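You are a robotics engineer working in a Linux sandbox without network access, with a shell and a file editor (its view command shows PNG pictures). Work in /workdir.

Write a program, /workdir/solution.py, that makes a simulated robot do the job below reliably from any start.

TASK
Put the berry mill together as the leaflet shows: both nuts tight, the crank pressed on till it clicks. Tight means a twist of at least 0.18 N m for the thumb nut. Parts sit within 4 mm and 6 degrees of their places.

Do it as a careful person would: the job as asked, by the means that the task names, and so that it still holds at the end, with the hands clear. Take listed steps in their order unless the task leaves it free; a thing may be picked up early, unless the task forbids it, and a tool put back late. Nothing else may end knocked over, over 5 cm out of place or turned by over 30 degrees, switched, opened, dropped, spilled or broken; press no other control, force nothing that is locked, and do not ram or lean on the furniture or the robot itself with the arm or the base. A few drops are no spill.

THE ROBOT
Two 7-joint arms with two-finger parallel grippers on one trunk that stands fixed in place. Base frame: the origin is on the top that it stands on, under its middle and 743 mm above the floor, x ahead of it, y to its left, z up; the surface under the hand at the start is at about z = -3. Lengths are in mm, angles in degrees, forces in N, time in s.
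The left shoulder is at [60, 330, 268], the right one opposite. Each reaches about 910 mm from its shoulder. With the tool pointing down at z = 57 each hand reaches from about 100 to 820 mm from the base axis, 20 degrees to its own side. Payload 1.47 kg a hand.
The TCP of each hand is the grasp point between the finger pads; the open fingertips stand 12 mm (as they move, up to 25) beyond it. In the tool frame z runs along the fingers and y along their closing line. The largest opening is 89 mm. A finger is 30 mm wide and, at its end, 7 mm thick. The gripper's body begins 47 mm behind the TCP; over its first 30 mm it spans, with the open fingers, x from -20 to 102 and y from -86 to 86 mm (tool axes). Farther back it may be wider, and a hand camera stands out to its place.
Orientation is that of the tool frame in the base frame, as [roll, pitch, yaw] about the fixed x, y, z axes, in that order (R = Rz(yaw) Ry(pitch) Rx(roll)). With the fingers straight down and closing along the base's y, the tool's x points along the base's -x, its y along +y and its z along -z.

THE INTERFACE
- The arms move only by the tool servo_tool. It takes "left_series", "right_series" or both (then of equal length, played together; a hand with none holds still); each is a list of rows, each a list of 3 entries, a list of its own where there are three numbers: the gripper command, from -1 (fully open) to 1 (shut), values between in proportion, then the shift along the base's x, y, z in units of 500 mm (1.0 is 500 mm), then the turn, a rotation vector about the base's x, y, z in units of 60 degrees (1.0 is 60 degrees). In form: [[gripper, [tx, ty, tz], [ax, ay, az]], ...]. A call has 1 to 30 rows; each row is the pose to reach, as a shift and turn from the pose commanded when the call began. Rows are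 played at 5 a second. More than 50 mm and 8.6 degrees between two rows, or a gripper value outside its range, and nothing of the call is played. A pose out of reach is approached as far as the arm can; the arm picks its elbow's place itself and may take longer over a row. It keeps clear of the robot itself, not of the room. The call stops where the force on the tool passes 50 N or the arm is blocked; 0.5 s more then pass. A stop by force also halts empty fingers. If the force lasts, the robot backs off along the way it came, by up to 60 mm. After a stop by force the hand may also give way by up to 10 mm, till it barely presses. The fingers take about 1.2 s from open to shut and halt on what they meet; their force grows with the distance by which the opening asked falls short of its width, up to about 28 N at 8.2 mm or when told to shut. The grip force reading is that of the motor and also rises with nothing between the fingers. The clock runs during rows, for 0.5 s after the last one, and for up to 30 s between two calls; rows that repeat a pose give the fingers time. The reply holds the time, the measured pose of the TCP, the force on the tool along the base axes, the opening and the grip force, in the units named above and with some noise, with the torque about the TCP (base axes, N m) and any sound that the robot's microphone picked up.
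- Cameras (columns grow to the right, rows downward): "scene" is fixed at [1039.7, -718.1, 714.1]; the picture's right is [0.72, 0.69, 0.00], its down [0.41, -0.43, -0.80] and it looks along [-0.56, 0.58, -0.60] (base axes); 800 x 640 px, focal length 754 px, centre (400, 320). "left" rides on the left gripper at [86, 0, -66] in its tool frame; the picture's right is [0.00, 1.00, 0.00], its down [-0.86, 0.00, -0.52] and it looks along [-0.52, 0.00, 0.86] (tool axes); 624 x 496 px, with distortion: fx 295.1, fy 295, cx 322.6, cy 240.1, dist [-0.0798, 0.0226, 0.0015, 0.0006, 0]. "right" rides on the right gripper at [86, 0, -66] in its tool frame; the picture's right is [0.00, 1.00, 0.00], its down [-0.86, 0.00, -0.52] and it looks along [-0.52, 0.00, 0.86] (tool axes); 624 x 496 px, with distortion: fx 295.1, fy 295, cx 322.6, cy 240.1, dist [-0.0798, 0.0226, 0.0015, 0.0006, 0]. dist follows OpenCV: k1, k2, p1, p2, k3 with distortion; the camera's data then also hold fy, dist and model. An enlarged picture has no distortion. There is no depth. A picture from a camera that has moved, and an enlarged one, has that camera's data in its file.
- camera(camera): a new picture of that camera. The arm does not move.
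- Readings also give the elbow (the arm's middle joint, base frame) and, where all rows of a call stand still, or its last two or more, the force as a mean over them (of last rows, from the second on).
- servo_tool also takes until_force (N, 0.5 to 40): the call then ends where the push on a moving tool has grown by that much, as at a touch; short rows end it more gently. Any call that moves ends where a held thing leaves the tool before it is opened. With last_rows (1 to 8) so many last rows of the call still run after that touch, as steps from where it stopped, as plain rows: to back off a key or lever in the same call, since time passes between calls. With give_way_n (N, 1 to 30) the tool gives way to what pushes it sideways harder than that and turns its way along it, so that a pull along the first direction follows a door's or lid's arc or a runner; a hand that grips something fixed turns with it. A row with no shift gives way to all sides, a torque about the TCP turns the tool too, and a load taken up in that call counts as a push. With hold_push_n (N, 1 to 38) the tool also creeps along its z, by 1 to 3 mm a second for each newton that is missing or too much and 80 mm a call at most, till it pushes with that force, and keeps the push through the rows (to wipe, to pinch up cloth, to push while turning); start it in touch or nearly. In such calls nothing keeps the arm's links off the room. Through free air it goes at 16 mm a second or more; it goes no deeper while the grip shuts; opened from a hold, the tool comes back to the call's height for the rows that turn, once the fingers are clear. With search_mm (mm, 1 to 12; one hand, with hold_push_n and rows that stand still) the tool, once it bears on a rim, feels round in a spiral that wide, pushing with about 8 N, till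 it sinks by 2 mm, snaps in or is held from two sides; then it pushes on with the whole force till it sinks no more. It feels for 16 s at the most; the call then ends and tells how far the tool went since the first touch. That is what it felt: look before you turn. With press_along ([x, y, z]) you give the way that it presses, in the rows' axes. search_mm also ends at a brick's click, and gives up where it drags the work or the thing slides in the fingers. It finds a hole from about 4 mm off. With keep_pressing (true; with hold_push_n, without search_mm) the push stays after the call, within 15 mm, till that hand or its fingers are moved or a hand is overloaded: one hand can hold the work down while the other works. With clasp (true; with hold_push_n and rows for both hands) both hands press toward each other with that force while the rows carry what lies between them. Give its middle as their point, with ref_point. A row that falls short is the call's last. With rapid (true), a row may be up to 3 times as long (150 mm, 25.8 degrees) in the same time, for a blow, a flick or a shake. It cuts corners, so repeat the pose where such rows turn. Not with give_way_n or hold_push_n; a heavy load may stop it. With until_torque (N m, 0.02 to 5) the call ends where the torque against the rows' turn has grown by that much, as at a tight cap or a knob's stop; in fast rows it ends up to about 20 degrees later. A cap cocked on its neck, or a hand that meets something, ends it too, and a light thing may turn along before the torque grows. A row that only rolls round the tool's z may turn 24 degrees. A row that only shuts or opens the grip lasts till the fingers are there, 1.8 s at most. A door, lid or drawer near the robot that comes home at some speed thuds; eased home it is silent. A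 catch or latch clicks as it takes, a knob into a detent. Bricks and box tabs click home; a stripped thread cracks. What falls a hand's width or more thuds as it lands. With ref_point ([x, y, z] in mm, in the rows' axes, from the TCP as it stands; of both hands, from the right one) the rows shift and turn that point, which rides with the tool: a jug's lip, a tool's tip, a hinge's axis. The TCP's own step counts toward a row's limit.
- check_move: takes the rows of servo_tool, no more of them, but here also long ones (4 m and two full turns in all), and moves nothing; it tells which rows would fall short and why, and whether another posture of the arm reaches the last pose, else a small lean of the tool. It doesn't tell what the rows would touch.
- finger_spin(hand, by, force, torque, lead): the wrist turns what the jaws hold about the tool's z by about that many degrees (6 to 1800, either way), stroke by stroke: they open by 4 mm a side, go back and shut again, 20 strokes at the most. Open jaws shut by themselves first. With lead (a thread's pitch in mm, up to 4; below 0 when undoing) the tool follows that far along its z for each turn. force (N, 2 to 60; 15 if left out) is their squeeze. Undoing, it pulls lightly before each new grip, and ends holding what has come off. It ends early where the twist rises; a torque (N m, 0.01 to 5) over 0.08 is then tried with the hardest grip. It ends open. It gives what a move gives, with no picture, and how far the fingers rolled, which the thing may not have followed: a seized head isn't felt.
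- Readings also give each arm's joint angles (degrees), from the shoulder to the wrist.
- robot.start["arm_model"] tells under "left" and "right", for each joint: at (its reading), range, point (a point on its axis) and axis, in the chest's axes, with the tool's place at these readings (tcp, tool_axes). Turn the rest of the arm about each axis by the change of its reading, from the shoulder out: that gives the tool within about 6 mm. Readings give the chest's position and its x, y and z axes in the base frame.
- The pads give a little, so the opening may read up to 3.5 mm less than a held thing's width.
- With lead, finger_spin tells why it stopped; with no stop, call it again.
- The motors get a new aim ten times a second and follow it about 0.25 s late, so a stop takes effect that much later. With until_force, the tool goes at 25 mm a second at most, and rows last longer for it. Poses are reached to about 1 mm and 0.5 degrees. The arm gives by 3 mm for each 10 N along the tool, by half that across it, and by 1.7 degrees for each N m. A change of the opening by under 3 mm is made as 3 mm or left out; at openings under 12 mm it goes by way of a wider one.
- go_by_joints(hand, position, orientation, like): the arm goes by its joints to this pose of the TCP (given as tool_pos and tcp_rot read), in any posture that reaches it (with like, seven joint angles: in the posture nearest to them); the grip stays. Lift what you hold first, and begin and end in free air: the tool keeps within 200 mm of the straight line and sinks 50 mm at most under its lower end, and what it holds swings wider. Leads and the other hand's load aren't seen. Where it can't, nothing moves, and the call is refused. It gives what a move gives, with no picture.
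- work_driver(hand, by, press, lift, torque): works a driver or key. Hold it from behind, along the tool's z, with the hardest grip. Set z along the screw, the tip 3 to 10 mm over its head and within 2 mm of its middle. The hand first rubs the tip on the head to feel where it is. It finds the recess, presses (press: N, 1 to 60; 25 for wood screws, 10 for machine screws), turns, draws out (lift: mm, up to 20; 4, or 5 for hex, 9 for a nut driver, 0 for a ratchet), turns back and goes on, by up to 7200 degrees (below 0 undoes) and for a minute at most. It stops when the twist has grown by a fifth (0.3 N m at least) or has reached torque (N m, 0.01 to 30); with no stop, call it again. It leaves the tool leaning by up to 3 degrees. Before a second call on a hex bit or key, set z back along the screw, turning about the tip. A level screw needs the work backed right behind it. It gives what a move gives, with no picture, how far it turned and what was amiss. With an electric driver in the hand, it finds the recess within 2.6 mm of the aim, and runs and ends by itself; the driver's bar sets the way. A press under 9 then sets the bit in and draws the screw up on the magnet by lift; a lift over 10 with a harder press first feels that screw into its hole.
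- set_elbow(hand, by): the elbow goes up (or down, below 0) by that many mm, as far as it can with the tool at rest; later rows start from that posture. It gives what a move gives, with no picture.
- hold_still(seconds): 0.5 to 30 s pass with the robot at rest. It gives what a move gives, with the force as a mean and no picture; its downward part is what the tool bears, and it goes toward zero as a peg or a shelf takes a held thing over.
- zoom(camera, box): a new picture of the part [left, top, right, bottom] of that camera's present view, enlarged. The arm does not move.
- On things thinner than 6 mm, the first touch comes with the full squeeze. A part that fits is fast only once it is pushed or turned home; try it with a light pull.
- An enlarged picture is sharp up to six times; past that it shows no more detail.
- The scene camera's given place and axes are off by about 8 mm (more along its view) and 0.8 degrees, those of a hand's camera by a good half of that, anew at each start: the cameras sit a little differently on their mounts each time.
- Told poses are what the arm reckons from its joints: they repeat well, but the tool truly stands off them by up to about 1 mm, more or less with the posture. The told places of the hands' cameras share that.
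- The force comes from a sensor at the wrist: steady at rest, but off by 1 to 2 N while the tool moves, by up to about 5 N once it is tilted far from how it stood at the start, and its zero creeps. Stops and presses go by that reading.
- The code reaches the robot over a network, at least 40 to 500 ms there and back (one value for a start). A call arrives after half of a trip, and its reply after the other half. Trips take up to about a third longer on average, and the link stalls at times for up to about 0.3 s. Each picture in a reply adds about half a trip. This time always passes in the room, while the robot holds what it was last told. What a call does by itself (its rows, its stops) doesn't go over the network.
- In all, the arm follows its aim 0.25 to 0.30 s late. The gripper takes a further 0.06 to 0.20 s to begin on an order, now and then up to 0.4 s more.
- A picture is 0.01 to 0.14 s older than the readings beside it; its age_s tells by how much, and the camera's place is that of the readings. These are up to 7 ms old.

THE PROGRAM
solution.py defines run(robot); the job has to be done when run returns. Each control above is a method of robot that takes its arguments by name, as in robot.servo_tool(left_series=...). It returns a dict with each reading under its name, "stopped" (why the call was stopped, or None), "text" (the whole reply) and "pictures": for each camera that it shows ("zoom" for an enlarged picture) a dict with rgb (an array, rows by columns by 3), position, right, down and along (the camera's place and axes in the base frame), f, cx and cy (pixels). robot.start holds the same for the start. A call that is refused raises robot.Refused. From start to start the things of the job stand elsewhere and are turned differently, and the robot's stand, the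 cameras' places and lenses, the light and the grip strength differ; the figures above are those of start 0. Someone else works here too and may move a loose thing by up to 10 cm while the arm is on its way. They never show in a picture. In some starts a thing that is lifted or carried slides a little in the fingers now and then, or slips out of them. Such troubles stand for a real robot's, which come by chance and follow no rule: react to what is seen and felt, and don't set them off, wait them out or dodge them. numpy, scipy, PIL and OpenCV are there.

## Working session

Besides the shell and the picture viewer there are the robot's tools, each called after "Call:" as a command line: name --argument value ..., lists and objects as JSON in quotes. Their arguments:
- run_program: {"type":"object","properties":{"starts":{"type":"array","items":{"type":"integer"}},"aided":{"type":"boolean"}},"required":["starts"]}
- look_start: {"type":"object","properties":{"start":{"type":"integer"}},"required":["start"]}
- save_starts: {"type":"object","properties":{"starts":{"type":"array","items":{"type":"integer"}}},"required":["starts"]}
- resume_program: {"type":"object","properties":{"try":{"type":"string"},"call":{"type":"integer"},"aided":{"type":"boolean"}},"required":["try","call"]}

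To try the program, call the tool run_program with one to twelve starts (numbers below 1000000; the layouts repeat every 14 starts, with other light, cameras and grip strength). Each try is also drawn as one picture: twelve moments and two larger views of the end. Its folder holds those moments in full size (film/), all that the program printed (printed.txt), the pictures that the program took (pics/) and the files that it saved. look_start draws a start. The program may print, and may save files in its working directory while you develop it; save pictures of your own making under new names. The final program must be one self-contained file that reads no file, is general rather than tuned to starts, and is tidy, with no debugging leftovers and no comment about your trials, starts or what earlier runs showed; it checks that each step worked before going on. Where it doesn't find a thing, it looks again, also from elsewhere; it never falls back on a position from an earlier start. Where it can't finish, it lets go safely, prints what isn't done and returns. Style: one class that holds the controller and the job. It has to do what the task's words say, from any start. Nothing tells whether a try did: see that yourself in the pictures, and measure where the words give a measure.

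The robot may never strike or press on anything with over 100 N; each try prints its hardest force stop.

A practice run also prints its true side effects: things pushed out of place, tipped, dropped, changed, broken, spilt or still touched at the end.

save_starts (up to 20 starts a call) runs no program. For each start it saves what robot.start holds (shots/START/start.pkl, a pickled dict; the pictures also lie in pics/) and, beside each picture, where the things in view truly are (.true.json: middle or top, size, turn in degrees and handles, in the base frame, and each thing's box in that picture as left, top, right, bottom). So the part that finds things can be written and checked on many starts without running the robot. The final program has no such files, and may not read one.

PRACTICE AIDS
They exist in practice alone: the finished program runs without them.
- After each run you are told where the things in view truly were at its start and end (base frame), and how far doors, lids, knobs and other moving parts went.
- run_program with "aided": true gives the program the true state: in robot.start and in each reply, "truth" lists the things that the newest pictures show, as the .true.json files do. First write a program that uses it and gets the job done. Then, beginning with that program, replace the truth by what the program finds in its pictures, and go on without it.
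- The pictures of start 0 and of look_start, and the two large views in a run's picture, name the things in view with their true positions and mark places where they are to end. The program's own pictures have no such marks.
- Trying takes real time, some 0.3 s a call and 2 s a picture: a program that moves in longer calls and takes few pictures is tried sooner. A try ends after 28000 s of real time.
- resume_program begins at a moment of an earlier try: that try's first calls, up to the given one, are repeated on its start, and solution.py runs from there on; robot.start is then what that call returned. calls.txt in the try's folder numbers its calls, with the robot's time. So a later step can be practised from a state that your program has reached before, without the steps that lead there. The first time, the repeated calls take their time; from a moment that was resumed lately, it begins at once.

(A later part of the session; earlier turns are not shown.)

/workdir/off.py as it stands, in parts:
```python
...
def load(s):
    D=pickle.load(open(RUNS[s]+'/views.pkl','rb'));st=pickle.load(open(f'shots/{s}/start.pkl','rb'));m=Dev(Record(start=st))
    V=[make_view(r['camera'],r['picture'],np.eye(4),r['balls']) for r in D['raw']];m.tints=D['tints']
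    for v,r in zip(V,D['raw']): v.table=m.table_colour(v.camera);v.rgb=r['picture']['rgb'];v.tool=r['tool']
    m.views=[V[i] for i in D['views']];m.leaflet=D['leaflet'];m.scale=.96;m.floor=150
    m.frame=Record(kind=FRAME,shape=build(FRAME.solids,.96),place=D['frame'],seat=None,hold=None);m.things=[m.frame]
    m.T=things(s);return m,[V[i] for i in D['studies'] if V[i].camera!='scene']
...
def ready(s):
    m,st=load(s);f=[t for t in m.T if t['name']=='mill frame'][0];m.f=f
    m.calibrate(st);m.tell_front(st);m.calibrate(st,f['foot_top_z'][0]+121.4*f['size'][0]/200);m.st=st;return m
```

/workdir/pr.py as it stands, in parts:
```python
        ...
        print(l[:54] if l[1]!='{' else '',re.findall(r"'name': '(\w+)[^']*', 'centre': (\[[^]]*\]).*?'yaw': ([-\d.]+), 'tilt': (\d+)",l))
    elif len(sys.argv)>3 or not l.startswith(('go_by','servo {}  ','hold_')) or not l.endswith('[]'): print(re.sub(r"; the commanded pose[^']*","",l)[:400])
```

```bash
cd /workdir
cat src/x2.py src/x3.py src/x5.py src/x6.py src/x7.py src/x8.py | cut -c1-260; grep -h -o "\['[^]]*\(search\|sank\|felt\|twist\|rolled\)[^]]*\]" runs/01*/dev.txt runs/01*/printed.txt 2>/dev/null | sed 's/[0-9.]\+/N/g' | sort | uniq -c | cut -c1-330
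```

```text
def run(robot):
    m=Dev(robot);m.truth(robot.start['truth'])
    m.make_way_for('right');h='right'
    for name,G in (('wide',grips([(-58,22,121.4)],Y,-Z,72,(12,),(0,))),('wall',grips([(-64,0,121.4)],X,-Z,32,(32,),(0,))),('rail',grips([(0,-50.5,99)],Y,-Z,15,(16,),(0,)))):
        F=m.frame.place;best=[];sg=1 if name!='wall' else -1
        for g in G:
            hold=m.hold_of(g);at=F@hold
            ch=np.array([moved(at,[0,0,90]),at]+[F@turn(Z,sg*a)@hold for a in(25,50)])
            best+=m.free_ways(h,[Record(chain=ch,opening=m.spread(g,5 if name=='wide' else 16),cost=0)],m.bodies(m.frame))
        o=min(best,key=lambda o:o.cost);print(name);m.set_grip(h,o.opening);m.travel(h,o.joints[0]);m.glide(h,moved(o.chain[1],[0,0,35]));m.glide(h,o.chain[1],until_force=6)
        m.set_grip(h,0);m.shot(h,'grip')
        if name=='wall':
            for i in range(3): m.glide(h,moved(m.tool(h),[0,0,7]),speed=10);m.call('hold_still',seconds=1);print(m.shot(h,'lifted')['truth'][0])
            m.glide(h,o.chain[1],speed=15)
        for p in o.chain[2:]: m.glide(h,p,speed=60,wait=0)
        m.set_grip(h,o.opening);m.glide(h,moved(m.tool(h),[0,0,110]));T=m.shot('scene','dragged')['truth'];f=[t for t in T+m.shot(h,'d')['truth'] if t['name']=='mill frame'][0];print(f)
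        m.frame.place=true_place(f,m.scale,m.table)[1]
def take(m,t,a):
    h=a.hand;m.make_way_for(h);m.set_grip(h,a.opening);m.travel(h,a.joints[0])
    m.shot(h,'pre '+t.kind.name)
    m.glide(h,a.chain[2]@shift(z=-20));m.glide(h,a.chain[2],until_force=8)
    m.set_grip(h,0)
    t.hold=inverse(a.chain[2])@t.place@turn(Z,a.twin);m.load[h]=t
    m.glide(h,moved(m.aim[h],[0,0,80]),speed=80)
    m.call('hold_still',seconds=1);c=m.shot(h,'held '+t.kind.name);print(m.now[h+'_mean force'],'exp',apply(m.tool(h)@t.hold,t.shape.middle).round(1),[x for x in c['truth'] if NAMES[x['name']] is t.kind])
def release(m,h,t,w,place):
    m.set_grip(h,w);m.load[h]=None;t.place=place
    m.glide(h,m.aim[h]@shift(z=-70),speed=80)
    c=m.shot(h,'put '+t.kind.name);print('goal',apply(place,t.shape.middle).round(1),[x for x in c['truth'] if NAMES[x['name']] in (t.kind,FRAME)])
def reframe(m,h):
    f=[t for t in m.shot(h,'frame')['truth'] if t['name']=='mill frame'][0];print(f)
    m.frame.place=true_place(f,m.scale,m.table)[1]
def run(robot):
    m=Dev(robot);m.truth(robot.start['truth'])
    m.make_way_for('right');h='right';F=m.frame.place;best=[];G=moved(turn(Z,5),[420,-160,m.table])
    for g in grips([(-58,22,121.4),(58,22,121.4),(-58,-22,121.4)],Y,-Z,72,(6,),(0,)):
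        hold=m.hold_of(g);at=F@hold
        ch=np.array([moved(at,[0,0,90]),at]+[moved(blend(F,G,a)@hold,[0,0,3]) for a in(.2,.4,.6,.8,1)]+[moved(G@turn(Z,9)@hold,[0,0,3]),G@hold])
        best+=m.free_ways(h,[Record(chain=ch,opening=m.spread(g,4),cost=0)],m.bodies(m.frame))
    o=min(best,key=lambda o:o.cost);m.set_grip(h,o.opening);m.travel(h,o.joints[0]);m.glide(h,moved(o.chain[1],[0,0,20]));m.glide(h,o.chain[1],until_force=6)
    m.set_grip(h,0);m.glide(h,*o.chain[2:5],speed=80,wait=0);m.glide(h,*o.chain[5:],speed=80);m.set_grip(h,o.opening);m.glide(h,moved(m.aim[h],[0,0,110]));reframe(m,h)
    for k in (PAN,SHORT_ROLLER,LONG_ROLLER):
        t=m.of(k)[0];a,b=m.plan(t,k.seats);h=a.hand
        take(m,t,a);m.travel(h,b.joints[0]);m.shot(h,'hover')
        m.glide(h,*b.chain[1:-2],speed=80)
        m.glide(h,b.chain[-2],until_force=4);m.shot(h,'in')
        if k is PAN: m.glide(h,moved(m.aim[h],[0,0,-7]),speed=15,until_force=3)
        release(m,h,t,b.opening+(10 if k is PAN else 1),m.frame.place@m.sized(b.seat))
    c=m.of(CRADLE)[0];y=bearing(c.place[:3,0]);m.tour(h,'cradle',c.place[:3,3],85,[(y,88,260),(y+90,60,280),(y-90,60,280),(y+45,60,280),(y-45,60,280)])
def run(robot):
    m=resume(robot)
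    t=m.of(HOPPER)[0];a,b=m.plan(t,HOPPER.seats);h=a.hand
    take(m,t,a);m.travel(h,b.joints[0]);m.shot(h,'hover')
    m.glide(h,b.chain[1],speed=80);print('seat z',b.chain[2][:3,3]);m.glide(h,moved(b.chain[2],[0,0,-2]),until_force=3,speed=25)
    m.shot(h,'in');release(m,h,t,b.opening+6,m.frame.place@m.sized(b.seat))
    t=m.of(CRANK)[0];a,b=m.plan(t,CRANK.seats);h=a.hand;o=other(h);F=m.frame.place
    print(h,b.seat.round(2),b.cost)
    take(m,t,a);m.travel(h,b.joints[0]);m.shot(h,'hover')
    m.glide(h,b.chain[1],speed=60);m.shot(h,'hover')
    opts=[]
    for tilt in(15,30,45):
        for sp in(0,180,90,-90):
            T=F@m.sized(shift(-80,-21,103))@facing_down(0,tilt)@turn(Z,sp)@shift(z=-25)
            T=moved(T,-F[:3,0]*20);opts.append(Record(chain=np.array([T@shift(z=-70),T]),opening=0,cost=0))
    m.rest[h]=m.joints(h);br=m.free_ways(o,opts,m.bodies())[0]
    m.set_grip(o,0);m.travel(o,br.joints[0]);m.glide(o,br.chain[1]);m.glide(o,moved(br.chain[1],F[:3,0]*25),until_force=2,speed=10);m.shot(o,'brace')
    print('seat',b.chain[3][:3,3]);m.glide(h,b.chain[2],speed=40);m.glide(h,moved(b.chain[3],-F[:3,0]*5),until_force=4,speed=15);m.shot(h,'in')
    for f in (6,12,20,28,36):
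        m.glide(h,m.aim[h],wait=6,hold_push_n=f,press_along=(-F[:3,0]).tolist());print([(x['name'][:5],x['centre'],x['yaw']) for x in m.shot(h,'press')['truth'] if NAMES[x['name']] in(CRANK,FRAME,LONG_ROLLER)],m.now[o+'_force'])
        if 'click' in m.now['text']: print(m.now['text'][-300:],[k for k in m.now if not k.startswith(('left','right'))]);break
    m.glide(h,moved(m.tool(h),F[:3,0]*4),speed=10);m.glide(o,br.chain[1],br.chain[0])
    release(m,h,t,b.opening+6,m.frame.place@m.sized(b.seat));m.call('hold_still',seconds=3);m.zoomat('scene','end',F[:3,3]+[0,0,90],170);print([x for x in m.shot(h,'put')['truth'] if NAMES[x['name']] is CRANK])
def tr(m,h,tag): print([(x['name'][:5],x['centre'],x['yaw'],x['tilt']) for x in m.shot(h,tag)['truth'] if NAMES[x['name']] in(CRANK,FRAME,LONG_ROLLER)])
def run(robot):
    m=resume(robot)
    t=m.of(CRANK)[0];a,b=m.plan(t,CRANK.seats);h=a.hand;o=other(h);F=m.frame.place
    take(m,t,a);m.travel(h,b.joints[0]);off=np.array([0,0,1.8]);b.chain[:,:3,3]+=off
    m.glide(h,b.chain[1],speed=60)
    m.glide(h,b.chain[2],speed=40);m.glide(h,moved(b.chain[3],-F[:3,0]*5),until_force=2,speed=15);tr(m,h,'in')
    left=(m.unloaded(h)[:3,3]-b.chain[3][:3,3])@F[:3,0];print('left',left);m.zoomat(h,'z',apply(F,[100,-21,95]),50)
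    if left>8:
        m.glide(h,m.aim[h],wait=3,hold_push_n=5,search_mm=4,press_along=(-F[:3,0]).tolist());tr(m,h,'search')
        left=(m.unloaded(h)[:3,3]-b.chain[3][:3,3])@F[:3,0];print('left',left);m.zoomat(h,'z',apply(F,[100,-21,95]),50)
    if left>8: return
    release(m,h,t,b.opening+6,m.frame.place@m.sized(shift(82,-21,99.6)));m.call('hold_still',seconds=2);tr(m,h,'rel')
    T=F@m.sized(shift(109,-21,99.6))@shift(15+14,0,-9)@facing_down(180)@shift(z=-fingertip(0))
    br=m.free_ways(h,[Record(chain=np.array([T@shift(z=-70),T]),opening=0,cost=0)],m.bodies())[0]
    m.set_grip(h,0);m.travel(h,br.joints[0]);m.glide(h,br.chain[1]);m.zoomat(h,'z',apply(F,[100,-21,95]),50)
    T=F@m.sized(shift(-80,-21,99.6))@shift(-15-14,0,-9)@facing_down(0)@shift(z=-fingertip(0));keep=m.rest[h];m.rest[h]=m.joints(h)
    b2=m.free_ways(o,[Record(chain=np.array([T@shift(z=-70),T]),opening=0,cost=0)],m.bodies())[0]
    m.set_grip(o,0);m.travel(o,b2.joints[0]);m.glide(o,b2.chain[1]);m.glide(o,moved(b2.chain[1],F[:3,0]*25),until_force=2,speed=10)
    m.glide(h,moved(br.chain[1],-F[:3,0]*25),until_force=2,speed=10);m.zoomat(h,'z',apply(F,[100,-21,95]),50)
    at=lambda:print('x',(apply(inverse(F),m.unloaded(h)[:3,3])[0]-15)/m.scale,(apply(inverse(F),m.unloaded(o)[:3,3])[0]+15)/m.scale,m.force(o))
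    at()
    for f in (6,12,18,24,30,36):
        m.glide(h,m.aim[h],wait=5,hold_push_n=f,press_along=(-F[:3,0]).tolist());at();tr(m,h,'p')
        if 'click' in m.now['text']: print(m.now['text'][-300:],{k:v for k,v in m.now.items() if not k.startswith(('left','right','pict','text','truth','arm_m'))});break
    m.zoomat(h,'z',apply(F,[100,-21,95]),50)
    m.glide(h,br.chain[1],br.chain[0]);m.glide(o,b2.chain[1],b2.chain[0]);tr(m,h,'end')
    m.rest[h]=keep;m.make_way_for(h);m.tour(h,'t',apply(F,[100,-21,80]),70,[(80,45,200),(-100,45,200),(170,60,200)])
def tr(m,h,tag): print([(x['name'][:5],x['centre'],x['yaw'],x['tilt']) for x in m.shot(h,tag)['truth'] if NAMES[x['name']] in(CRANK,FRAME,LONG_ROLLER)])
def run(robot):
    m=resume(robot);h='right';F=m.frame.place;m.things=[t for t in m.things if t.kind is not CRANK]
    T=F@m.sized(shift(109,-21,99.6))@shift(15+14,0,-9)@facing_down(180)@shift(z=-fingertip(0))
    br=m.free_ways(h,[Record(chain=np.array([T@shift(z=-70),T]),opening=0,cost=0)],m.bodies())[0]
    m.set_grip(h,0);m.travel(h,br.joints[0]);m.glide(h,br.chain[1]);m.zoomat(h,'z',apply(F,[100,-21,95]),50)
    m.glide(h,moved(br.chain[1],-F[:3,0]*25),until_force=2,speed=10);m.zoomat(h,'z',apply(F,[100,-21,95]),50)
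    at=lambda:print('x',(apply(inverse(F),m.unloaded(h)[:3,3])[0]-15)/m.scale)
    at()
    for f in (5,9,13,17,21):
        m.glide(h,m.aim[h],wait=5,hold_push_n=f,press_along=(-F[:3,0]).tolist());at();tr(m,h,'p')
        if 'click' in m.now['text']: print(m.now['text'][-300:],{k:v for k,v in m.now.items() if not k.startswith(('left','right','pict','text','truth','arm_m'))});break
    m.zoomat(h,'z',apply(F,[100,-21,95]),50)
    m.glide(h,br.chain[1],br.chain[0]);tr(m,h,'end');m.zoomat(h,'z',apply(F,[100,-21,95]),50)
def tr(m,h,tag,*K): print([(x['name'][:5],x['centre'],x['yaw'],x['tilt']) for x in m.shot(h,tag)['truth'] if NAMES[x['name']] in K])
def run(robot):
    m=resume(robot);F=m.frame.place
    t=m.of(PAN)[0];p=m.plan(t,PAN.seats)
    if p:
        a,b=p;h=a.hand;print('grip',a.grip.tips.round(),a.grip.rotation[:,2].round(2))
        take(m,t,a)
        if m.width(h)>1:
            m.travel(h,b.joints[0]);m.shot(h,'hover')
            m.glide(h,b.chain[1],speed=80);m.shot(h,'hover');m.glide(h,b.chain[2],until_force=4);m.glide(h,b.chain[3],until_force=4);m.shot(h,'in')
            m.glide(h,moved(m.aim[h],F[:3,1]*6),until_force=3,speed=10);print(apply(inverse(F),(m.unloaded(h)@t.hold)[:3,3])/m.scale)
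            m.glide(h,moved(m.aim[h],-8*Z),until_force=3,speed=10);print(apply(inverse(F),(m.unloaded(h)@t.hold)[:3,3])/m.scale)
            release(m,h,t,b.opening+6,m.frame.place@m.sized(b.seat))
        m.load[h]=None
    t=m.of(HOPPER)[0];p=m.plan(t,HOPPER.seats)
    if p:
        a,b=p;h=a.hand;print('grip',a.grip.tips.round(),a.grip.rotation[:,2].round(2))
        take(m,t,a)
        if m.width(h)>1:
            m.travel(h,b.joints[0]);tr(m,h,'hover',HOPPER)
            m.glide(h,b.chain[1],speed=80);print('seat z',b.chain[2][:3,3]);m.glide(h,moved(b.chain[2],[0,0,-4]),until_force=3,speed=25)
            m.shot(h,'in');release(m,h,t,b.opening+6,m.frame.place@m.sized(b.seat))
      2 ['fingers rolled: N', 'strokes: N', 'stopped: the twist at the wrist rose to the torque asked for']
      4 ['fingers rolled: N', 'strokes: N']
```

```bash
cd /workdir && grep -h -B2 "^finge" runs/01*/dev.txt runs/01*/printed.txt 2>/dev/null | sed "s/M \[[^]]*\]//; s/; the commanded pose[^']*//" | cut -c1-330 | head -24; grep -h "search_mm" runs/01*/dev.txt runs/01*/printed.txt | sed "s/.*\] \[/[/" | cut -c1-300 | head -5
```

```text
seat z [ 358.99482335 -133.77212234  150.37112535]
servo {'until_force': 3} STOP r [359.1, -133.2, 159.2] [179.9, 0.4, 80.1] F [0.2, -0.3, 0.8]  w 23.7 28.4 q [33, -16, 0, 146, 0, 51, -46] ["stopped in row 9 (right hand): the force on the tool changed by as much as was asked's line, as far along as the tool got"]
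finge {'by': 1800, 'force': 15, 'torque': 0.3, 'lead': 1.0}  r [359.1, -134.2, 156.8] [-180.0, -0.1, -160.5] F [0.4, -0.1, 0.0]  w 35.9 0.0 q [-18, -25, 50, 145, 23, 54, 175] ['fingers rolled: 1140.0', 'strokes: 7']
[{'name': 'thumb nut', 'centre': [359.0, -134.0, 134.0], 'size': [25.0, 25.0, 15.0], 'yaw': 87.0, 'tilt': 0, 'foot_top_z': [126.0, 141.0]}, {'name': 'thumb nut', 'centre': [363.0, 49.0, 3.0], 'size': [25.0, 25.0, 15.0], 'yaw': 78.0, 'tilt': 0, 'foot_top_z': [-5.0, 10.0]}]
finge {'by': 1800, 'force': 15, 'torque': 0.3, 'lead': 1.0}  r [359.1, -134.3, 155.1] [179.3, -0.5, -161.0] F [0.2, -0.2, 0.1]  w 35.1 0.1 q [-18, -24, 49, 145, 23, 54, 175] ['fingers rolled: 900.0', 'strokes: 6']
[{'name': 'thumb nut', 'centre': [359.0, -134.0, 131.0], 'size': [25.0, 25.0, 15.0], 'yaw': -94.0, 'tilt': 0, 'foot_top_z': [124.0, 139.0]}, {'name': 'thumb nut', 'centre': [363.0, 49.0, 3.0], 'size': [25.0, 25.0, 15.0], 'yaw': 78.0, 'tilt': 0, 'foot_top_z': [-5.0, 10.0]}]
finge {'by': 1800, 'force': 15, 'torque': 0.3, 'lead': 1.0} STOP r [359.4, -134.1, 152.8] [-179.5, 1.3, 21.3] F [0.2, -0.3, 0.3]  w 35.1 0.1 q [13, -16, 19, 145, 7, 51, 6] ['fingers rolled: 587.0', 'strokes: 6', 'stopped: the twist at the wrist rose to the torque asked for']
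--
servo {'until_force': 3} STOP l [476.3, -153.0, 159.3] [180.0, 0.1, 79.9] F [-0.1, 0.6, 0.0]  w 23.7 27.9 q [50, 37, 0, 77, 0, 66, 129] ["stopped in row 9 (left hand): the force on the tool changed by as much as was asked's line, as far along as the tool got"]
servo {'hold_push_n': 6, 'search_mm': 4} STOP l [475.0, -153.0, 158.4] [179.9, 0.7, 78.0] F [0.5, 0.2, -0.3]  w 22.9 28.0 q [49, 36, 0, 78, 1, 65, 127] ['the left tool went since the first touch: [-1.6, 0.4, -1.0]', 'stopped in row 4 (left hand): it sank and bears again, or is held from two sides']
finge {'by': 1800, 'force': 15, 'torque': 0.3, 'lead': 1.0}  l [475.0, -153.8, 155.5] [-179.6, 0.4, 126.9] F [0.2, -0.2, -0.6]  w 35.1 0.1 q [19, 45, 46, 77, -32, 71, -167] ['fingers rolled: 1210.0', 'strokes: 7']
[{'name': 'thumb nut', 'centre': [359.0, -134.0, 130.0], 'size': [25.0, 25.0, 15.0], 'yaw': 44.0, 'tilt': 0, 'foot_top_z': [122.0, 137.0]}, {'name': 'thumb nut', 'centre': [475.0, -154.0, 133.0], 'size': [25.0, 25.0, 15.0], 'yaw': 15.0, 'tilt': 0, 'foot_top_z': [126.0, 141.0]}]
finge {'by': 1800, 'force': 15, 'torque': 0.3, 'lead': 1.0}  l [474.5, -153.5, 153.6] [-179.7, -0.6, 136.2] F [0.3, 0.1, -0.4]  w 35.1 0.1 q [21, 45, 43, 75, -30, 72, -158] ['fingers rolled: 890.0', 'strokes: 6']
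[{'name': 'thumb nut', 'centre': [359.0, -134.0, 130.0], 'size': [25.0, 25.0, 15.0], 'yaw': 44.0, 'tilt': 0, 'foot_top_z': [122.0, 137.0]}, {'name': 'thumb nut', 'centre': [475.0, -154.0, 131.0], 'size': [25.0, 25.0, 15.0], 'yaw': -156.0, 'tilt': 0, 'foot_top_z': [123.0, 139.0]}]
finge {'by': 1800, 'force': 15, 'torque': 0.3, 'lead': 1.0} STOP l [475.5, -154.0, 152.6] [179.2, -0.6, -150.9] F [0.1, -0.2, -0.6]  w 35.1 0.1 q [29, 42, 30, 75, -20, 69, -91] ['fingers rolled: 503.0', 'strokes: 5', 'stopped: the twist at the wrist rose to the torque asked for']
['the left tool went since the first touch: [-1.7, -1.3, -19.0]', 'stopped in row 4 (left hand): it sank and bears again, or is held from two sides; the commanded pose is now the measured one']
['the left tool went since the first touch: [-1.6, 0.4, -1.0]', 'stopped in row 4 (left hand): it sank and bears again, or is held from two sides; the commanded pose is now the measured one']
['the right tool went since the first touch: [-17.3, 5.5, 3.8]', 'stopped in row 4 (right hand): it sank and bears again, or is held from two sides; the commanded pose is now the measured one']
```

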